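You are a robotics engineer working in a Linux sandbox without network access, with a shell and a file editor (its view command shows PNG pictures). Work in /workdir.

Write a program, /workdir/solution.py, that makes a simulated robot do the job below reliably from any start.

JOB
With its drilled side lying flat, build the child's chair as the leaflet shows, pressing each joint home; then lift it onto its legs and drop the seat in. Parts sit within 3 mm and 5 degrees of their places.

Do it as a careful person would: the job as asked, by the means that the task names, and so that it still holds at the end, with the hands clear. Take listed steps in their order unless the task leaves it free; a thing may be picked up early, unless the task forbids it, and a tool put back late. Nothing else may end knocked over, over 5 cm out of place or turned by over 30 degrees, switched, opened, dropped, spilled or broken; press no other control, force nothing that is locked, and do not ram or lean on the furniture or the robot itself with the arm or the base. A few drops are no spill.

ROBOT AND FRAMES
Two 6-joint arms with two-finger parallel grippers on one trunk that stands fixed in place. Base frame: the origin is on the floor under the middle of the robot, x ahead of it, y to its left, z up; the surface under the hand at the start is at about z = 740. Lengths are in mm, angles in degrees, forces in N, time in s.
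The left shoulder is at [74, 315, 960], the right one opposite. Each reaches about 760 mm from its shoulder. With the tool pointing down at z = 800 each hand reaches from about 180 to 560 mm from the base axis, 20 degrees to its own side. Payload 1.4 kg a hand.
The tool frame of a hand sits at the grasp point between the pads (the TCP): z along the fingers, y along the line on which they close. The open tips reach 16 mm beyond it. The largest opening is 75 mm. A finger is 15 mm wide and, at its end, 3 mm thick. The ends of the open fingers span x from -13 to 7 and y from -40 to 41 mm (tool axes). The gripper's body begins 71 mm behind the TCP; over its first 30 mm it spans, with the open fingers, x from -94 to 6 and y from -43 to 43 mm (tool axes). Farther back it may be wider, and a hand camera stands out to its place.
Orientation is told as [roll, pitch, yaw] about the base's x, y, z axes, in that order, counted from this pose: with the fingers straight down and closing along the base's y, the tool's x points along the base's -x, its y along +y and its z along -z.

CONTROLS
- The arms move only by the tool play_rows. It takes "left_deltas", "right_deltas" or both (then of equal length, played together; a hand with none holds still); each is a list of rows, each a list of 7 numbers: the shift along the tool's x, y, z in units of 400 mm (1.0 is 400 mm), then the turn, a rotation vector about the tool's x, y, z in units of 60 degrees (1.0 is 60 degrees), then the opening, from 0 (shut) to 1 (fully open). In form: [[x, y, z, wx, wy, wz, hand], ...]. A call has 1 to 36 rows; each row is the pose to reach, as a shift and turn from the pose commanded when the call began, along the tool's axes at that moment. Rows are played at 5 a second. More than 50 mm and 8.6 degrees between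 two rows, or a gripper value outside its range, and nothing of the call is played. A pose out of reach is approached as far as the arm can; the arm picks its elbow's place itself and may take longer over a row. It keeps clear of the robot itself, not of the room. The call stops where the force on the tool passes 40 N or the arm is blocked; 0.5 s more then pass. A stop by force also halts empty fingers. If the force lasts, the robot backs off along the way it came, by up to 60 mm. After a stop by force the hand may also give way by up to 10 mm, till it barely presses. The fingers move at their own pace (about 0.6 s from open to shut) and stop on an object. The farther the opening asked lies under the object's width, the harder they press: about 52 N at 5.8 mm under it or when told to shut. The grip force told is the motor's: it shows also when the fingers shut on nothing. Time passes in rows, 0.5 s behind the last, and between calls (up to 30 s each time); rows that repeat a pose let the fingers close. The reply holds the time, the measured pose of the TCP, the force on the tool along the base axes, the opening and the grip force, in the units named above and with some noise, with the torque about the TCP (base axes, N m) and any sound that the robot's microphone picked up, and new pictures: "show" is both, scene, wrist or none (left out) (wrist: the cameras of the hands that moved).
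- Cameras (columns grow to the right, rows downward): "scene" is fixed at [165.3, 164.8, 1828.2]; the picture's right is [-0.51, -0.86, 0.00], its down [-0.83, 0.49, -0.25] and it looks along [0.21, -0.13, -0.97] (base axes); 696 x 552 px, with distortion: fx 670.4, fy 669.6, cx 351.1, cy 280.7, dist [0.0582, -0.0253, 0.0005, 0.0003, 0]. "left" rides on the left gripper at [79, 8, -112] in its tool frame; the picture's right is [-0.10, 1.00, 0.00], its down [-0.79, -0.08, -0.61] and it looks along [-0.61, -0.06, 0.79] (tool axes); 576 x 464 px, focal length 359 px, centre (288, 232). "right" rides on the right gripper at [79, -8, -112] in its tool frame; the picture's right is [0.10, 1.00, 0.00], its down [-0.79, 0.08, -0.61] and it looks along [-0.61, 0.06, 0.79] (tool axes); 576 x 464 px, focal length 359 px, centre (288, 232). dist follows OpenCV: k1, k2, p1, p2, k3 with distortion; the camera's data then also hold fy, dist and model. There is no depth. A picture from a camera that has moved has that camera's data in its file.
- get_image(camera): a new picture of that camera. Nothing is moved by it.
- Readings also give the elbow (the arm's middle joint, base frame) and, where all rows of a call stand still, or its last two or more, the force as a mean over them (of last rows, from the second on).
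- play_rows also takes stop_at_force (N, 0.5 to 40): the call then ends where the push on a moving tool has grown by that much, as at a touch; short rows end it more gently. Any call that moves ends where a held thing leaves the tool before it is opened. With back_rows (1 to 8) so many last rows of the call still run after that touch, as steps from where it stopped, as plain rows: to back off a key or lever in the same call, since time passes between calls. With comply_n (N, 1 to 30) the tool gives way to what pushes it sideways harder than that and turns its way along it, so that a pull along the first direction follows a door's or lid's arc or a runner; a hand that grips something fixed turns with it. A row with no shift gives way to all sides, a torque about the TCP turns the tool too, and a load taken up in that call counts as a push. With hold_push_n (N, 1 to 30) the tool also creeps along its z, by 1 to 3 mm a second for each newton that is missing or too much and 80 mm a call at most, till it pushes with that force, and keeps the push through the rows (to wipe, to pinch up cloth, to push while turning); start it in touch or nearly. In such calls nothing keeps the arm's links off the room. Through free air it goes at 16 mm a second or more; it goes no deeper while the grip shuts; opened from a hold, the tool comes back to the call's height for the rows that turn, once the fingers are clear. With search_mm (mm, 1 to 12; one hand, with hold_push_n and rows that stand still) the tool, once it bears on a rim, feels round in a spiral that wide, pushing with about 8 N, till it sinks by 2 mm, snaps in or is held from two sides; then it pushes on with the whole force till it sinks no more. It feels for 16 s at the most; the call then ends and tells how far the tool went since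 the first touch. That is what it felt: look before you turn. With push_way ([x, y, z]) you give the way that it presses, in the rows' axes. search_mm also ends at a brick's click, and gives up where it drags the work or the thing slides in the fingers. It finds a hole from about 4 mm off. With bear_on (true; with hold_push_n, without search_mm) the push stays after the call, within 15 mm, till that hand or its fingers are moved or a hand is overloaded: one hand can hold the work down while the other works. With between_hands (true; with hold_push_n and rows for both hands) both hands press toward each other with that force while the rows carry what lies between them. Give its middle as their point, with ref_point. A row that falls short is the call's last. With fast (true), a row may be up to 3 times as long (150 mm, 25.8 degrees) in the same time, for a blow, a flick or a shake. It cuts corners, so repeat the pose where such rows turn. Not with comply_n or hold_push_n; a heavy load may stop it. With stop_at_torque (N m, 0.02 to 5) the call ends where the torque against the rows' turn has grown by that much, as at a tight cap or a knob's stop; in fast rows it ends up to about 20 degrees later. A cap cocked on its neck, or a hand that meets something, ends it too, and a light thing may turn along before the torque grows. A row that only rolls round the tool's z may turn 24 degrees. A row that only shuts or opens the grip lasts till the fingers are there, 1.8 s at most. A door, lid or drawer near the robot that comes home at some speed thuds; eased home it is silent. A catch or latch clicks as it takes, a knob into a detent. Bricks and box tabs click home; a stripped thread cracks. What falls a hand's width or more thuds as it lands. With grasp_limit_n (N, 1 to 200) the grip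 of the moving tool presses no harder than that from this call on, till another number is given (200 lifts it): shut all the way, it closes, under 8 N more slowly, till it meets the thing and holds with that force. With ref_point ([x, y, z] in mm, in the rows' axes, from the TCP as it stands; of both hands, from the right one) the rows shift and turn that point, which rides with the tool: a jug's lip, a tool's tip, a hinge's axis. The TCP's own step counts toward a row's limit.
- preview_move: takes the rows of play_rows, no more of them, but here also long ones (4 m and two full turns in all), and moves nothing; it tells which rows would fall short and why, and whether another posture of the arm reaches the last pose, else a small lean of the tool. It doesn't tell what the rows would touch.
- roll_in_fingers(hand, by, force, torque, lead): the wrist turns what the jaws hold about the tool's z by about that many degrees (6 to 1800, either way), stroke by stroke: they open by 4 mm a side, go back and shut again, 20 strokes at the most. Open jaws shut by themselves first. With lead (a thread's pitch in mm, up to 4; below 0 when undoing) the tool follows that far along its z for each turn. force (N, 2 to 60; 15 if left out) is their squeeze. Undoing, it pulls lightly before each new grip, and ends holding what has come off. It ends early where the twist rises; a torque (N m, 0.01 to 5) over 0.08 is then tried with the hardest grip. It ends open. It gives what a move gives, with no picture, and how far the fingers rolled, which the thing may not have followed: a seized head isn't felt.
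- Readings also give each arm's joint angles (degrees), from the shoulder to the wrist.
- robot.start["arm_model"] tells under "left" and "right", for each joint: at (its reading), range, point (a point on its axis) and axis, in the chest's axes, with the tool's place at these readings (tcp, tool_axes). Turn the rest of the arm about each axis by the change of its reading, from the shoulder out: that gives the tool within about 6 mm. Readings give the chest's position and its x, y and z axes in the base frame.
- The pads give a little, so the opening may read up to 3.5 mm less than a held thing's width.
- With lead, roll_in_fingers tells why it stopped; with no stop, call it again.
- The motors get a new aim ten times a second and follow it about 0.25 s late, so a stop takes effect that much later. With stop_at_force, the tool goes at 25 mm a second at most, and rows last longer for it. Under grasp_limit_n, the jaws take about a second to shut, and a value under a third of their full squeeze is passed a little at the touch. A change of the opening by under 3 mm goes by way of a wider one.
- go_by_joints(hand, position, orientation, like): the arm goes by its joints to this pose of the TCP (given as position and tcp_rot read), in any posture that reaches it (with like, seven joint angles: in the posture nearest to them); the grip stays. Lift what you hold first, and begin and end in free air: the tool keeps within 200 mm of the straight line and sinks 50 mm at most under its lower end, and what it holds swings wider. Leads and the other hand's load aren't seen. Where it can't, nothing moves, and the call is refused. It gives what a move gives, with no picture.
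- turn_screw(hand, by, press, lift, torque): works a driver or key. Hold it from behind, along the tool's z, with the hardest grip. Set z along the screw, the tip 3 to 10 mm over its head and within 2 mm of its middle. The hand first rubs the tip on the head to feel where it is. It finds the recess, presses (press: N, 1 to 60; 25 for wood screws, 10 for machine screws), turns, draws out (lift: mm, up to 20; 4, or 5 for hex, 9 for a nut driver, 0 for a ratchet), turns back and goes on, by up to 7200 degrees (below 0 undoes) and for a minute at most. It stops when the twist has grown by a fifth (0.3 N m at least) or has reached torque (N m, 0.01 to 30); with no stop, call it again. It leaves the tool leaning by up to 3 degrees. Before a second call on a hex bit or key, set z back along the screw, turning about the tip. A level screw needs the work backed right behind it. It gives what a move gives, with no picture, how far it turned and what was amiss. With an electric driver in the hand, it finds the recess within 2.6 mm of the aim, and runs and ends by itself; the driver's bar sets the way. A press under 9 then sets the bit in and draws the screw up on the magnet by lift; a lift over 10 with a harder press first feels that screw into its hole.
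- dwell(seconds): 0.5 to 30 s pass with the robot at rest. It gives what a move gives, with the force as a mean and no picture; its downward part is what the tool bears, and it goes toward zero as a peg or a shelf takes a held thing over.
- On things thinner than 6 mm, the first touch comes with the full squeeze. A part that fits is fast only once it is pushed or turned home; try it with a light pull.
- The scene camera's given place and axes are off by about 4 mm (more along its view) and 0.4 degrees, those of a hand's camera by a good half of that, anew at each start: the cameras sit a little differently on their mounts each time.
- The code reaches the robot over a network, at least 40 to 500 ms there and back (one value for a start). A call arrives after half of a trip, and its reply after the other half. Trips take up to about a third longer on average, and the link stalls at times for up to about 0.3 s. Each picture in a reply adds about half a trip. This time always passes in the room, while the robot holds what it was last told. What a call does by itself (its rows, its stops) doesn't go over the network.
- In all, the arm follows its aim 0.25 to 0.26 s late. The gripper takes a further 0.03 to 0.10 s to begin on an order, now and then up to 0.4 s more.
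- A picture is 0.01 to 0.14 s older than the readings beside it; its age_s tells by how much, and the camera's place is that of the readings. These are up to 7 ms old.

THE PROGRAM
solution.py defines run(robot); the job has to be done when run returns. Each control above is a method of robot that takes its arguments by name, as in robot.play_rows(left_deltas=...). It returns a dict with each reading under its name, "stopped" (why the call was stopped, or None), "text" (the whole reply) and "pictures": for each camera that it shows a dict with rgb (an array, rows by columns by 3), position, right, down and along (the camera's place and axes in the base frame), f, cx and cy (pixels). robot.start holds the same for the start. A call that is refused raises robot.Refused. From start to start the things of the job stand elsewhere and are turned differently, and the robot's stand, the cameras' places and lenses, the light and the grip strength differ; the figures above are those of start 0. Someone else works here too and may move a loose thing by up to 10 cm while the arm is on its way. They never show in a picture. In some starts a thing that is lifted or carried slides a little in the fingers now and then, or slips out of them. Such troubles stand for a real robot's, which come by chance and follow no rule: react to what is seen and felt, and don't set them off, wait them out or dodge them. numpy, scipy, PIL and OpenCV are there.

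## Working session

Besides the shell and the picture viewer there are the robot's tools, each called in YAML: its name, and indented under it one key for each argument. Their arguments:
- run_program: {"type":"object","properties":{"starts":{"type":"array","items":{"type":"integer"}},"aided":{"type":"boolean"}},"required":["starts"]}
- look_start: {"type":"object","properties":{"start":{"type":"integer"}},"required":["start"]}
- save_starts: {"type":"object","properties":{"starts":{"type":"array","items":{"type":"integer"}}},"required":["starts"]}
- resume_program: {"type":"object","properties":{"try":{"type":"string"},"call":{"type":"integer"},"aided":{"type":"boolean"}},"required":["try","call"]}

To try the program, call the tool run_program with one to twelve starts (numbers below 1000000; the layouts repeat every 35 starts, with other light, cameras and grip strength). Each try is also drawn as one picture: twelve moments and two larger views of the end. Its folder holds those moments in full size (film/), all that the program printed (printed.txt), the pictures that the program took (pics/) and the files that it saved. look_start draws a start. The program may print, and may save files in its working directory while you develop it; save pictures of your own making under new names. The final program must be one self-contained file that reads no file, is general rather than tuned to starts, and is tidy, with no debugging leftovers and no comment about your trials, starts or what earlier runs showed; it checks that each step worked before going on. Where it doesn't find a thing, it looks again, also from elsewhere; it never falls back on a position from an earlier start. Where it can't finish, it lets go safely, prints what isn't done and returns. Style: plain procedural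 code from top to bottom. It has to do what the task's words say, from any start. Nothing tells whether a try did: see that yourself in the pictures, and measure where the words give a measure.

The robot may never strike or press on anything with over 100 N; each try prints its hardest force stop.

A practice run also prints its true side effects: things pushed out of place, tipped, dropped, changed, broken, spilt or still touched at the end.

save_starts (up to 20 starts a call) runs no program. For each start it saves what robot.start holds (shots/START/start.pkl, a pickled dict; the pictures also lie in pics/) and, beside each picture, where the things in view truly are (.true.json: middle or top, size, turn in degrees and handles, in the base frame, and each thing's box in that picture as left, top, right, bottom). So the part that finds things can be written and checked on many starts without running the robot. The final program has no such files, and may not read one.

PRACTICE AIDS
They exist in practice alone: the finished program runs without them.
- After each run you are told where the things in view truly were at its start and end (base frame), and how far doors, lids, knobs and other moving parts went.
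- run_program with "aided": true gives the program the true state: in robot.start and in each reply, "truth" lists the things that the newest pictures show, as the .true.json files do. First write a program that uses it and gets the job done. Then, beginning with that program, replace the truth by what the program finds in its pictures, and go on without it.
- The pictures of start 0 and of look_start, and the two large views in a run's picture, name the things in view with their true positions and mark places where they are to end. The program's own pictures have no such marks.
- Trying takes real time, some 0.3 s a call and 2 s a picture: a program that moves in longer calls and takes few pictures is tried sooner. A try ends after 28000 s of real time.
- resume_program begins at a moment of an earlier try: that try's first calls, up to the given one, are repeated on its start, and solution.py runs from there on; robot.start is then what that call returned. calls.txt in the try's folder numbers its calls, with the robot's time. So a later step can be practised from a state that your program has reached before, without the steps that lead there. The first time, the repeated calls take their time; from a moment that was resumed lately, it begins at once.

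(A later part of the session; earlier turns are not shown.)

View /workdir/v/m.png

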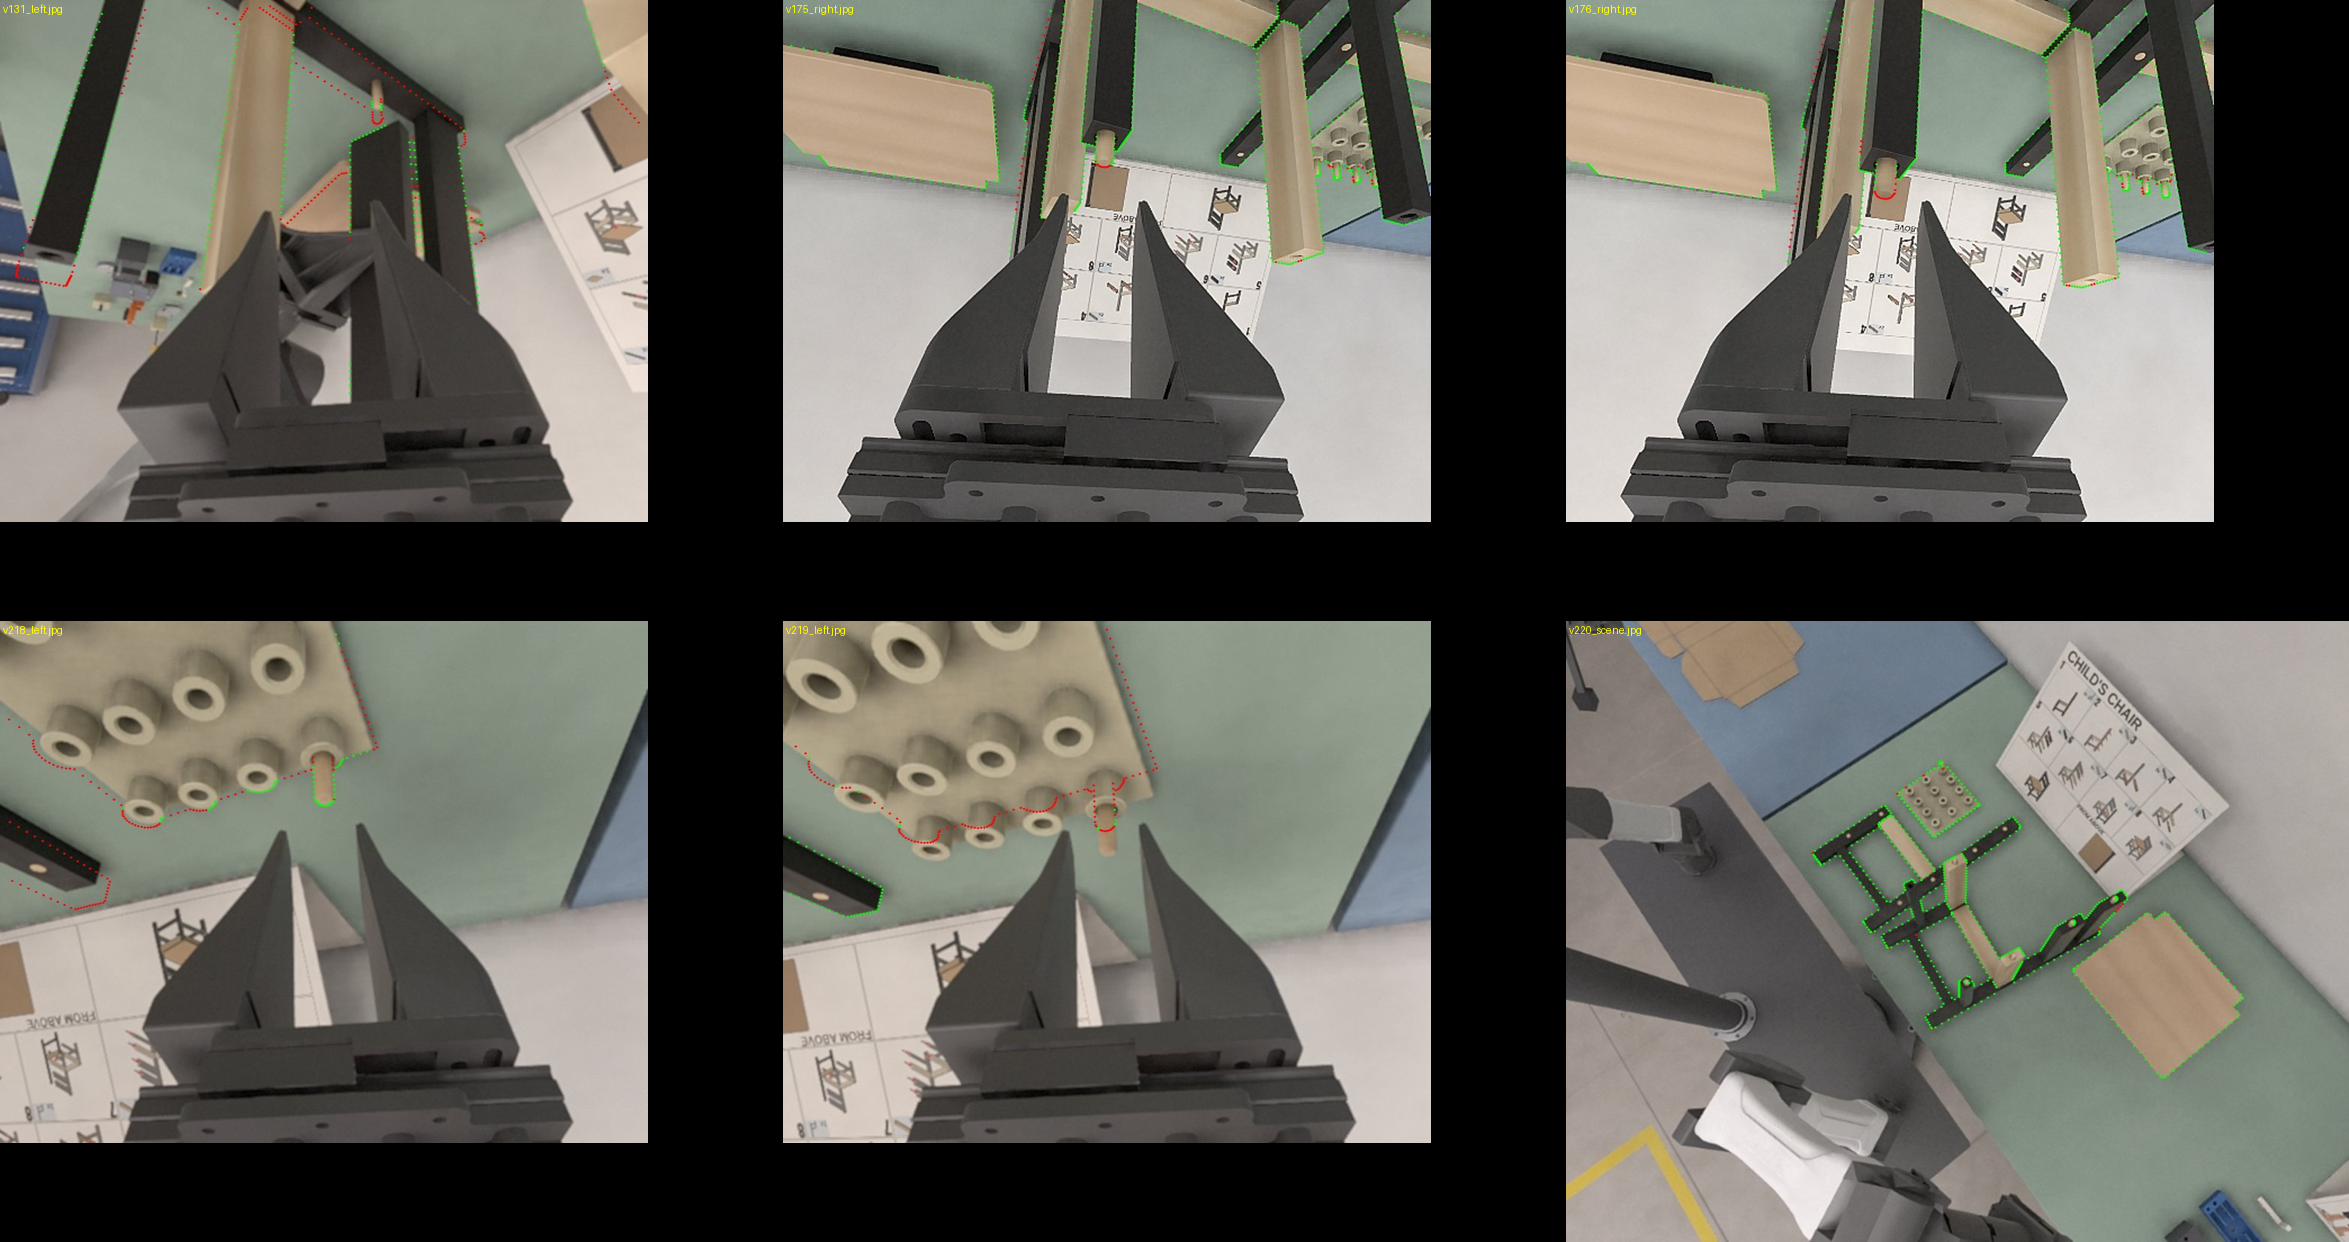

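```bash
cd /workdir && ls src dev && wc -l src/*.py && cat src/h_build.py
```

```text
dev:
a.py
all.sh
c1.py
calls.py
dims.py
e1.py
e10.py
e11.py
e12.py
e13.py
e2.py
e3.py
e4.py
e5.py
e6.py
e7.py
e8.py
e9.py
eb.py
f1.py
f2.py
f2b.py
f3.py
f4.py
fake.py
final.sh
full.py
g1.py
h1.py
k0.py
kin.py
l1.py
l2.py
layouts.py
mk.sh
mont.py
obs0.pkl
obs1.pkl
obs2.pkl
off.py
pic.py
r1.py
r2.py
sim.py
sub.py
sum.sh
t1.py
t2.py
t3.py
t4.py
trace.py
vis0.py

src:
a_geometry.py
b_arm.py
c_belief.py
d_vision.py
d_zfind.py
e_motion.py
f_look.py
g_handle.py
h_build.py
i_run.py
   140 src/a_geometry.py
   105 src/b_arm.py
   168 src/c_belief.py
   276 src/d_vision.py
   121 src/d_zfind.py
   295 src/e_motion.py
   238 src/f_look.py
   347 src/g_handle.py
   449 src/h_build.py
    99 src/i_run.py
  2238 total
# ---------------------------------------------------------------- the drilled side


def frame_grasps():
    """Grasps from above, across the pale rail or a leg of a side frame, about where it balances."""
    spots = [(abs(y + 23) / 30, (-28, y, 1), np.pi / 2, 36) for y in (-38, -23, -8)] + [(0.5, (-64, y, 1), 0, 28) for y in (-96, 96)]
    return [(cost + abs(lean) / 150, tool_pose(point, yaw + flip, lean * DEG) @ shift(0, 0, -10), width)
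            for cost, point, yaw, width in spots for flip in (0, np.pi) for lean in range(-50, 51, 10)]


def awkwardness(T):
    """Nothing if the arms reach all joints of a side frame at this pose."""
    far = np.linalg.norm((apply(T, (*HOLES[5], 0)) - shoulder("right"))[:2])
    near = max(380, JOB["edge"] + 140)
    return max(0, far - 555) / 30 + max(0, near - T[0, 3]) / 12 + max(0, T[0, 3] - 430) / 20 + max(0, abs(heading(T)) / DEG - 8) / 6


def lay_out_side(robot):
    """Brings the drilled side, feet first, to where the arms reach all its holes."""
    while awkwardness(where("lower")) > 0.5:
        now = where("lower")
        spots = [pose(rot(2, yaw * DEG), (x, now[1, 3] + y, TABLE + 9))
                 for x in range(380, 441, 12) for y in range(-48, 49, 8) for yaw in (0, 3, -3, 7, -7, 12, -12, 18, -18, 25, -25)]
        spots = list(free_spots("lower", [T for T in spots if awkwardness(T) < awkwardness(now) - 0.4], 9))
        station = [(awkwardness(T) + abs(heading(T)) + cost, T)
                   for cost, some in ((0, free_spots("lower", spots, 20)), (0.4, spots)) for T in some]
        plan = choose(SIDE, "lower", frame_grasps(), [station, [(0, now)]], 40)
        if plan is NO_PLAN:
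            return
        carry(robot, plan)


# ---------------------------------------------------------------- dowels


def rail_place(k):
    return shift(*HOLES[k], 119)


def socket(k, top):
    """The part that has a hole, a dowel's pose in it, and its depth."""
    return (f"rail {k}", shift(0, 0, 104), 26) if top else ("lower", shift(*HOLES[k], 15), 14)


def dowel_in(hole):
    base, S, _ = hole
    return next((name for name in bodies() if THINGS[name]["solids"] is DOWEL and THINGS[name]["parent"] == base
                 and apart(THINGS[name]["T"], S)[0] < 20), None)


def dowel_grasps(source):
    """Grasps near the top of a dowel, and the poses that it may be taken to have. Of a lying one, x points down."""
    if source[2, 2] > 0.7:
        return ([(abs(lean - 25) / 60, tool_pose((0, 0, 18), 0, lean * DEG) @ shift(0, 0, -8), 8) for lean in range(-5, 66, 10)],
                [source @ S for S in turns(24)])
    tools = [tool_pose((0, 0, 0), 0, lean * DEG) for lean in range(45, 96, 10)]
    level = pose(rot(2, np.arctan2(source[1, 2], source[0, 2])) @ rot(1, np.pi / 2), source[:3, 3])
    return [(0, shift(*(2.5, 0, 12) - apply(G, (7, 0, 16))) @ G, 8) for G in tools], [level, level @ pose(rot(0, np.pi))]


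def plan_dowel(name, source, hole):
    grasps, sources = dowel_grasps(source)
    plans = []
    for hand in SIDE:
        stations = [[(0.3 * abs(wrapped(heading(T) - bearing(hand, T[:3, 3]))) * T[2, 2], T) for T in poses]
                    for poses in (sources, [where(hole[0]) @ hole[1] @ S for S in turns(24)])]
        plans.append(choose([hand], name, grasps, stations, 48))
    return min(plans, key=lambda plan: plan["cost"])


def move_dowel(robot, name, hole):
    base, _, depth = hole
    plan = plan_dowel(name, where(name), hole)
    if plan is NO_PLAN:
        raise Mishap(f"no arm can take {name} to its hole")
    relabel(name, inv(where(name)) @ plan["poses"][0])
    S = inv(where(base)) @ plan["poses"][1]
    hand = grasp(robot, plan)
    lift(robot, hand, 45)
    mate(robot, hand, base, S, [(0, 0, -20)], depth)
    press(robot, hand, where(name)[:3, 3], 8)
    reply = release(robot, hand, base)
    put(name, S, spread(0.3, 0.5), base)
    loosen("lower", lying(2.5, 0.8))
    share = track(view_in(reply, hand)).get(name, 1)
    note('placed', share, truth(name), truth('lower'))  #DEV
    if share < 0.3 and track(look_from_above(robot, where(name)[:3, 3], 200, 0.6)).get(name, 1) < 0.3:
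        attach(name, None)
        raise missed(name)


def fit_dowel(robot, k, top):
    """Puts a dowel in a hole; one that no arm can take there goes by way of another hole."""
    hole = socket(k, top)
    if dowel_in(hole):
        return
    spare = [name for name in bodies() if THINGS[name]["solids"] is DOWEL and THINGS[name]["parent"] in ("tray", None)]
    if not spare:
        raise Mishap("a dowel is missing")
    name = min(spare, key=lambda name: (THINGS[name]["parent"] == "tray", where(name)[0, 3] + where(name)[1, 3] / 10))
    direct = plan_dowel(name, where(name), hole)["cost"]
    if direct > 1.8:
        stops = [socket(j, top) for j in range(6) if j != k and not dowel_in(socket(j, top))]
        relays = cheapest_first((max(plan_dowel(name, where(name), stop)["cost"],
                                     plan_dowel(name, where(stop[0]) @ stop[1], hole)["cost"]), stop) for stop in stops)
        if relays and relays[0][0] < direct - 0.6:
            move_dowel(robot, name, relays[0][1])
    move_dowel(robot, name, hole)


# ---------------------------------------------------------------- rails


def rail_grasps(name, heights, leans):
    """Grasps across a lying rail. The leans are those of the tool once the rail stands."""
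    half = THINGS[name]["solids"][0]["corners"].max(0)
    flat = int(abs(where(name)[2, 1]) > 0.7)
    return [(abs(z) / 400, turns(4)[flat] @ tool_pose((min(0, half[flat] - 20), 0, z), 0, lean * DEG, roll), 2 * half[1 - flat])
            for z in heights for lean in leans for roll in (0, np.pi)]


def either_way(T, cost=0.0):
    return [(cost, T @ S) for S in turns(2)]


def plan_squaring(k, T):
    grasps = [(abs(lean) / 100 + 0.1 * (n % 2), tool_pose((0, 0, 102), n * np.pi / 2, lean * DEG), (18, RAIL_WIDTHS[k])[n % 2])
              for n in range(4) for lean in range(-60, 71, 10)]
    ends = [(0.2 * apart(end, T)[1], end) for _, end in either_way(where("lower") @ rail_place(k))]
    return choose(SIDE, f"rail {k}", grasps, [[(0, T)], ends], 0)


def plan_standing(k, sources):
    grasps = rail_grasps(f"rail {k}", (-60, -30, 0, 30, 60, 90), range(35, 116, 10))
    stands = [where("lower") @ rail_place(k) @ S for S in turns(24)[:12]]
    stands = either_way(stands[0]) + cheapest_first(option for T in stands[1:] for option in either_way(T, 0.7 + plan_squaring(k, T)["cost"]))
    return choose(SIDE, f"rail {k}", grasps, [stands, [option for cost, T in sources for option in either_way(T, cost)]], 50)


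def plan_rail_laying(name, spot):
    grasps = [(cost, S @ G, width) for cost, G, width in rail_grasps(name, (-50, 0, 50), range(60, 121, 15)) for S in turns(2)
              if (where(name) @ S)[2, :3] @ G[:3, 2] < 0]
    return choose(SIDE, name, grasps, [[(0, spot)], [(0, where(name))]], 40)


def slip_on_dowel(robot, hand, S):
    mate(robot, hand, "lower", shift(0, 0, 7) @ S, [(0, 0, -110)], 19, [(0, 0, z) for z in (-130, -114)])


def leave_rail(robot, hand, k):
    """Lets go of a rail on its dowel. Till it has snapped home it may lean and turn."""
    name, reply = f"rail {k}", release(robot, hand, "lower")
    put(name, rail_place(k) @ pose(rot(2, heading(THINGS[name]["T"]))), spread((0.5, 0.5, 0.4), (0.15, 0.15, 3)), "lower")
    THINGS[name]["fast"] = bool(HEARD)
    if not HEARD:
        loosen(name, spread(0.7, 3.5), where(name) @ shift(0, 0, -110))
    loosen("lower", lying(2.5, 0.8))
    seen = sees(view_in(reply, hand), name)
    note('left', HEARD, untwist(inv(rail_place(k)) @ THINGS[name]["T"]) / spread(1, 1), truth(name), truth('lower'))  #DEV
    if not seen:
        raise missed(name)


def askew(name):
    return abs(wrapped(heading(inv(where("lower")) @ where(name)), np.pi))


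def stand_rail(robot, k):
    """Stands a rail on its dowel. If it is in line it is pressed home, else let go of before it can snap."""
    name = f"rail {k}"
    now = where(name)
    plan = plan_standing(k, [(0, now)])
    if plan["cost"] > 3.3:
        spots = (pose(rot(2, yaw) @ now[:3, :3], (x, y, now[2, 3]))
                 for x, y, yaw in RANDOM.uniform((250, -600, -np.pi), (650, 400, np.pi), (4000, 3)))
        lay_handier(robot, name, free_spots(name, spots, 18), plan_rail_laying, lambda sources: plan_standing(k, sources))
        plan = plan_standing(k, [(0, where(name))])
    if plan is NO_PLAN:
        raise Mishap(f"no arm can take {name} to its dowel")
    relabel(name, inv(where(name)) @ plan["poses"][1])
    S = inv(where("lower")) @ plan["poses"][0]
    hand = grasp(robot, plan)
    lift(robot, hand, 50)
    HEARD.clear()
    slip_on_dowel(robot, hand, S)
    if askew(name) < 2 * DEG:
        ease(robot, hand, holding_at(hand, "lower", S), pace=5)
        snap_home(robot, hand, where(name)[:3, 3], (8, 13))
    leave_rail(robot, hand, k)


def square_rail(robot, k):
    """Takes a standing rail by its top, turns it in line with the leg and presses it home.
    One that has given trouble is first lifted off and put on its dowel anew."""
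    name = f"rail {k}"
    plan, back = plan_squaring(k, where(name)), inv(where("lower"))
    loosen(name, spread(0, (1.5, 1.5, 1)) * (2 if JOB["setbacks"] else 1), where(name) @ shift(0, 0, -110))
    HEARD.clear()
    hand = grasp(robot, plan)
    S = back @ plan["poses"][1]
    ARMS[hand]["burden"] = heft(hand)
    glide(robot, hand, shift(0, 0, 5) @ where(hand))
    if THINGS[name]["presses"]:
        loosen(name, spread(0.5, 2.5), where(hand))
        glide(robot, hand, shift(0, 0, 35) @ where(hand))
        slip_on_dowel(robot, hand, S)
    for _ in range(3):
        if not HEARD:
            reply = ease(robot, hand, holding_at(hand, "lower", shift(0, 0, 6) @ S), "wrist", pace=10)
            loosen("lower", lying(1.5, 0.5))
            check_hold(hand, view_in(reply, hand))
            note('twisted', untwist(inv(where("lower") @ S) @ where(name)) / spread(1, 1), truth(name), truth('lower'))  #DEV
            if askew(name) < 1.5 * DEG:
                ease(robot, hand, holding_at(hand, "lower", S), pace=5)
                snap_home(robot, hand, where(name)[:3, 3], (12, 20))
                break
    THINGS[name]["presses"] += 1
    leave_rail(robot, hand, k)


def in_place(name, S):
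    distance, angle = apart(where(name), where("lower") @ S)
    return distance < 1.8 and angle < 2.5 * DEG


def fit_rail(robot, k):
    """A rail counts as home if it was heard to snap, or if it stands true after being pressed twice."""
    def home():
        return rail["fast"] or rail["presses"] > 1 and any(in_place(f"rail {k}", S) for _, S in either_way(rail_place(k)))

    rail = THINGS[f"rail {k}"]
    if rail["parent"] != "lower":
        rail.update(fast=False, presses=0)
        stand_rail(robot, k)
    if not home():
        square_rail(robot, k)
    if not home():
        raise Mishap(f"rail {k} does not snap home")


# ---------------------------------------------------------------- the second side

UPPER_PLACE = shift(0, 0, 238)


def plan_upper(sources):
    return choose(SIDE, "upper", frame_grasps(), [[(0, where("lower") @ UPPER_PLACE)], sources], 36)


def plan_frame_laying(name, spot):
    return choose(SIDE, name, frame_grasps(), [[(0, spot)], [(0, where(name))]], 40)


def fit_upper(robot):
    now = where("upper")
    if THINGS["upper"]["parent"] == "lower":
        return
    if plan_upper([(0, now)])["cost"] > 3:
        spots = (shift(x, y, 0) @ now @ pose(rot(2, yaw)) for x, y, yaw in RANDOM.normal(size=(4000, 3)) * (80, 80, 0.5))
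        lay_handier(robot, "upper", free_spots("upper", spots, 15), plan_frame_laying, plan_upper)
    hand = grasp(robot, plan_upper([(0, where("upper"))]))
    lift(robot, hand, 50)
    checkpoint('upper held')  #DEV
    HEARD.clear()
    mate(robot, hand, "lower", shift(0, 0, 1) @ UPPER_PLACE, np.c_[HOLES, np.full(6, -9)][[2, 3, 5]], 13, np.c_[HOLES, np.full(6, -25)])
    checkpoint('upper on')  #DEV
    snap_home(robot, hand, where(hand)[:3, 3], (12, 20))
    reply = release(robot, hand, "lower")
    put("upper", UPPER_PLACE, spread((0.5, 0.5, 3), (1, 1, 0.2)), "lower")
    loosen("lower", lying(2.5, 0.8))
    track(view_in(reply, hand))
    note('upper', HEARD, untwist(inv(UPPER_PLACE) @ THINGS["upper"]["T"]) / spread(1, 1), truth("upper"), truth('lower'))  #DEV


def press_joint(robot, k):
    """Presses the second side down on a rail with shut fingertips."""
    def tips(yaw, lean, height):
        return tool_pose(apply(where("upper"), (*HOLES[k], 9 + height)), yaw, lean) @ shift(-7, 0, -16)

    options = []
    for hand in SIDE:
        around, ahead = obstacles(hand, parked=True), bearing(hand, tips(0, 0, 0)[:3, 3])
        for swerve, lean in itertools.product(np.arange(-30, 31, 15) * DEG, np.arange(5, 66, 10) * DEG):
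            T = tips(ahead + swerve, lean, 30)
            options.append((abs(swerve) + abs(lean - 0.25) + strain(hand, T) + crowding(hand, T, around, 0), hand, ahead + swerve, lean))
    if not cheapest_first(options):
        raise Mishap(f"no arm reaches joint {k}")
    _, hand, yaw, lean = cheapest_first(options)[0]
    note('plan', 'joint', hand, float(_), lean / DEG)  #DEV
    park(robot, PARTNER[hand])
    ARMS[hand]["opening"] = 0
    reply = travel(robot, hand, joints_for(hand, tips(yaw, lean, 30)), "wrist")
    loosen("lower", lying(2, 0.6))
    track(view_in(reply, hand))
    ease(robot, hand, tips(yaw, lean, 0))
    press(robot, hand, apply(where("upper"), (*HOLES[k], 9)), min(24, 12 / np.sin(lean)))
    glide(robot, hand, tips(yaw, lean, 35))
    note('joint', k, HEARD, truth("upper"))  #DEV


def press_joints(robot):
    for k in (0, 2, 3, 1, 4, 5):
        press_joint(robot, k)
    loosen("upper", spread((0, 0, 0.5), (0.15, 0.15, 0)))
    track(look_from_above(robot, apply(where("upper"), (*HOLES[1], 0)), 280))
    note('pressed', untwist(inv(UPPER_PLACE) @ THINGS["upper"]["T"]) / spread(1, 1))  #DEV
    if not in_place("upper", UPPER_PLACE):
        loosen("upper", spread((0, 0, 3), (1, 1, 0)))
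        raise Mishap("the second side does not sit home")


# ---------------------------------------------------------------- standing the chair up, and its seat

SEAT_PLACE = pose(np.array([[0, 0, 1], [-1, 0, 0], [0, -1, 0]]), (-1, 2, 119))
FEET = np.array(list(itertools.product([-200], (-110, 110), (-9, 247))))


def seat_grasps():
    """Grasps of the seat's front edge that point about at its middle."""
    return [(abs(y) / 300 + abs(swerve), tool_pose((-103, y, -4.5), np.arctan2(-y, 103) + swerve, np.pi / 2, roll), 9)
            for y in (-70, -35, 0, 35, 70) for swerve in (-0.2, 0, 0.2) for roll in (-np.pi / 2, np.pi / 2)]


def seat_tilts():
    """A wrist that cannot lie level takes the seat at a slant; the seat then tips to suit the fingers."""
    return [(dip / 30, where("seat") @ pose(rot(1, dip * DEG), (-103, 0, -4.5)) @ shift(103, 0, 4.5)) for dip in range(0, 25, 6)]


def seat_effort(holds, around, T):
    """The cost of bringing the seat to the chair at the pose T, in the best of these holds."""
    far, near = (T @ shift(20, out, 0) @ SEAT_PLACE for out in (70, 0))
    options = cheapest_first((cost + sum(strain(hand, S @ G, inv(G)[:3, 3], 3) for S in (far, near)), hand, G) for cost, hand, G in holds)
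    return min((cost + crowding(hand, far @ G, around[hand], 26) for cost, hand, G in options[:2]), default=np.inf)


def chair_grasps():
    """Grasps of a side frame's own seat rail, from outside or from the seat's side, in line with the centre of mass.
    A rail between the frames is no handle: the chair's weight can turn it on its dowels."""
    ways = [(shift(-28, -34, 238), 36), (pose(rot(0, np.pi), (-28, -34, 0)), 36)]
    ways += [(pose(rot(1, np.pi / 2), (-30, -34, z)), 15) for z in (0.5, 238.5)]
    return [(abs(lean) / 100, S @ tool_pose((0, 0, 0), yaw, lean * DEG), width)
            for S, width in ways for yaw in (-np.pi / 2, np.pi / 2) for lean in range(-56, 57, 8)]


def plan_chair_move(ends, sources):
    """The best plan for the chair in which the arm also has a free way."""
    grasps = chair_grasps()
    for _ in range(6):
        plan = choose(SIDE, "lower", grasps, [ends, sources], 30)
        if plan is NO_PLAN or has_way(plan):
            return plan
        grasps = [option for option in grasps if option[1] is not plan["G"]]
    return NO_PLAN


def plan_chair_laying(name, spot):
    return choose(SIDE, name, chair_grasps(), [[(0, spot)], [(0, where(name))]], 30)


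def stand_up(robot):
    """Lifts the chair onto its legs, then turns it till a hand can bring the seat."""
    plans = (choose([hand], "seat", [option], [seat_tilts()], 60) for hand in SIDE for option in seat_grasps())
    holds = cheapest_first((plan["cost"], plan["hand"], plan["G"]) for plan in plans if plan is not NO_PLAN)[:12]
    spots = (pose(rot(2, yaw * DEG) @ rot(1, -np.pi / 2), (x, y, TABLE + 200)) @ shift(0, 0, -119)
             for x in range(300, 740, 30) for y in range(-520, 401, 40) for yaw in range(0, 360, 15))
    spots = [T for T in free_spots("lower", spots, 30) if on_table(apply(T, FEET), 30)]
    around = {hand: obstacles(hand, "lower", parked=True) for hand in SIDE}
    good = cheapest_first((seat_effort(holds, around, T), T) for T in spots)[:30]
    if not good:
        raise Mishap("there is no place for the chair to which an arm can bring the seat")

    def rating(T):
        return min(seat_effort(holds, around, T), good[0][0] + 1.5 + min(np.dot(apart(T, spot), (0.002, 0.8)) for _, spot in good))

    station = [(rating(T), T) for T in spots]
    if where("lower")[2, 0] < 0.9:
        spots = (pose(rot(2, yaw), (x, y, TABLE + 9)) for x, y, yaw in RANDOM.uniform((250, -400, -np.pi), (600, 400, np.pi), (6000, 3)))
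        lay_handier(robot, "lower", free_spots("lower", spots, 20), plan_chair_laying, lambda sources: plan_chair_move(station, sources))
        carry(robot, plan_chair_move(station, [(0, where("lower"))]))
        checkpoint('chair stands')  #DEV
    for _ in range(3):
        note('chair', apply(where("lower"), (0, 0, 119))[:2], np.arctan2(*where("lower")[1::-1, 1]) / DEG // 1, rating(where("lower")))  #DEV
        limit = rating(where("lower")) - 1
        plan = plan_chair_move([option for option in station if option[0] < limit], [(0, where("lower"))])
        if plan is NO_PLAN:
            return
        carry(robot, plan)
        checkpoint('chair set down')  #DEV


def lower_seat(robot):
    """Slides the seat's notches round the back legs and lowers it onto the rails."""
    plan = choose(SIDE, "seat", seat_grasps(), [seat_tilts()] + [[(0, where("lower") @ shift(24, out, 0) @ SEAT_PLACE)] for out in (0, 30)], 20)
    if plan is NO_PLAN:
        raise Mishap("no arm can take the seat to the chair")
    tilt = inv(where("seat")) @ plan["poses"][0]
    hand = grasp(robot, dict(plan, G=tilt @ plan["G"]))
    put("seat", inv(plan["G"]), np.zeros(6), hand)
    loosen("seat", spread((2.5, 0.5, 2.5), 2), where(hand))
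    lift(robot, hand, 50 + 200 * tilt[0, 2])
    corners = np.array([(112, -108, -4), (112, 108, -4), (-78, 0, -4)])
    watcher = bring_near(robot, hand, "lower", shift(45, 65, 0) @ SEAT_PLACE, corners + 10 * UP)
    line_up(robot, hand, "lower", shift(26, 34, 0) @ SEAT_PLACE, corners[:2], watcher, [2])
    checkpoint('seat lined up')  #DEV
    ease(robot, hand, holding_at(hand, "lower", shift(24, 20, 0) @ SEAT_PLACE), pace=4)
    loosen("lower", lying(3, 1))
    line_up(robot, hand, "lower", shift(21, 4, 0) @ SEAT_PLACE, corners, watcher, [2])
    ease(robot, hand, holding_at(hand, "lower", shift(3, 3, 0) @ SEAT_PLACE), pace=4)
    note('seat down', untwist(inv(where("lower") @ SEAT_PLACE) @ where("seat")) / spread(1, 1), truth("seat"))  #DEV
    checkpoint('seat down')  #DEV
    reply = release(robot, hand, "lower", 8, where("lower")[:3, 1])
    put("seat", shift(0, 4, 0) @ SEAT_PLACE, spread((4, 4, 2), 1), "lower")
    loosen("lower", lying(3, 1))
    track(picture(robot, watcher))
    track(view_in(reply, hand))
    note('seat left', untwist(inv(SEAT_PLACE) @ THINGS["seat"]["T"]) / spread(1, 1), truth("seat"), truth("lower"))  #DEV


def push_seat_home(robot):
    """The fingers draw the seat forward as they leave; their tips push it back against the legs."""
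    def tips(out):
        reach = max(G[0, :3] @ (x, 0, 16) for x in (-4, 7))
        return where("lower") @ SEAT_PLACE @ shift(-9 - reach - out, 0, 1) @ G

    plan = choose(SIDE, "seat", seat_grasps(), [[(0, where("lower") @ shift(0, 40, 0) @ SEAT_PLACE)]], 0)
    if plan is NO_PLAN:
        raise Mishap("no arm can push the seat home")
    hand, G = plan["hand"], plan["G"]
    ARMS[hand]["opening"] = 4
    track(view_in(travel(robot, hand, joints_for(hand, tips(28)), "wrist"), hand))
    ease(robot, hand, tips(-6), pace=4)
    reply = glide(robot, hand, tips(30), "wrist")
    put("seat", SEAT_PLACE, spread((3, 3, 2), 1), "lower")
    loosen("lower", lying(2, 0.6))
    track(view_in(reply, hand))


def drop_seat_in(robot):
    if THINGS["seat"]["parent"] != "lower" or THINGS["seat"]["T"][0, 3] > 3:
        lower_seat(robot)
    for _ in range(3):
        push_seat_home(robot)
        seen = sees(picture(robot, "scene"), "seat")
        note('seat pushed', seen, untwist(inv(SEAT_PLACE) @ THINGS["seat"]["T"]) / spread(1, 1), truth("seat"), truth("lower"))  #DEV
        if seen and in_place("seat", SEAT_PLACE):
            return
    raise Mishap("the seat does not lie in its place")
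```

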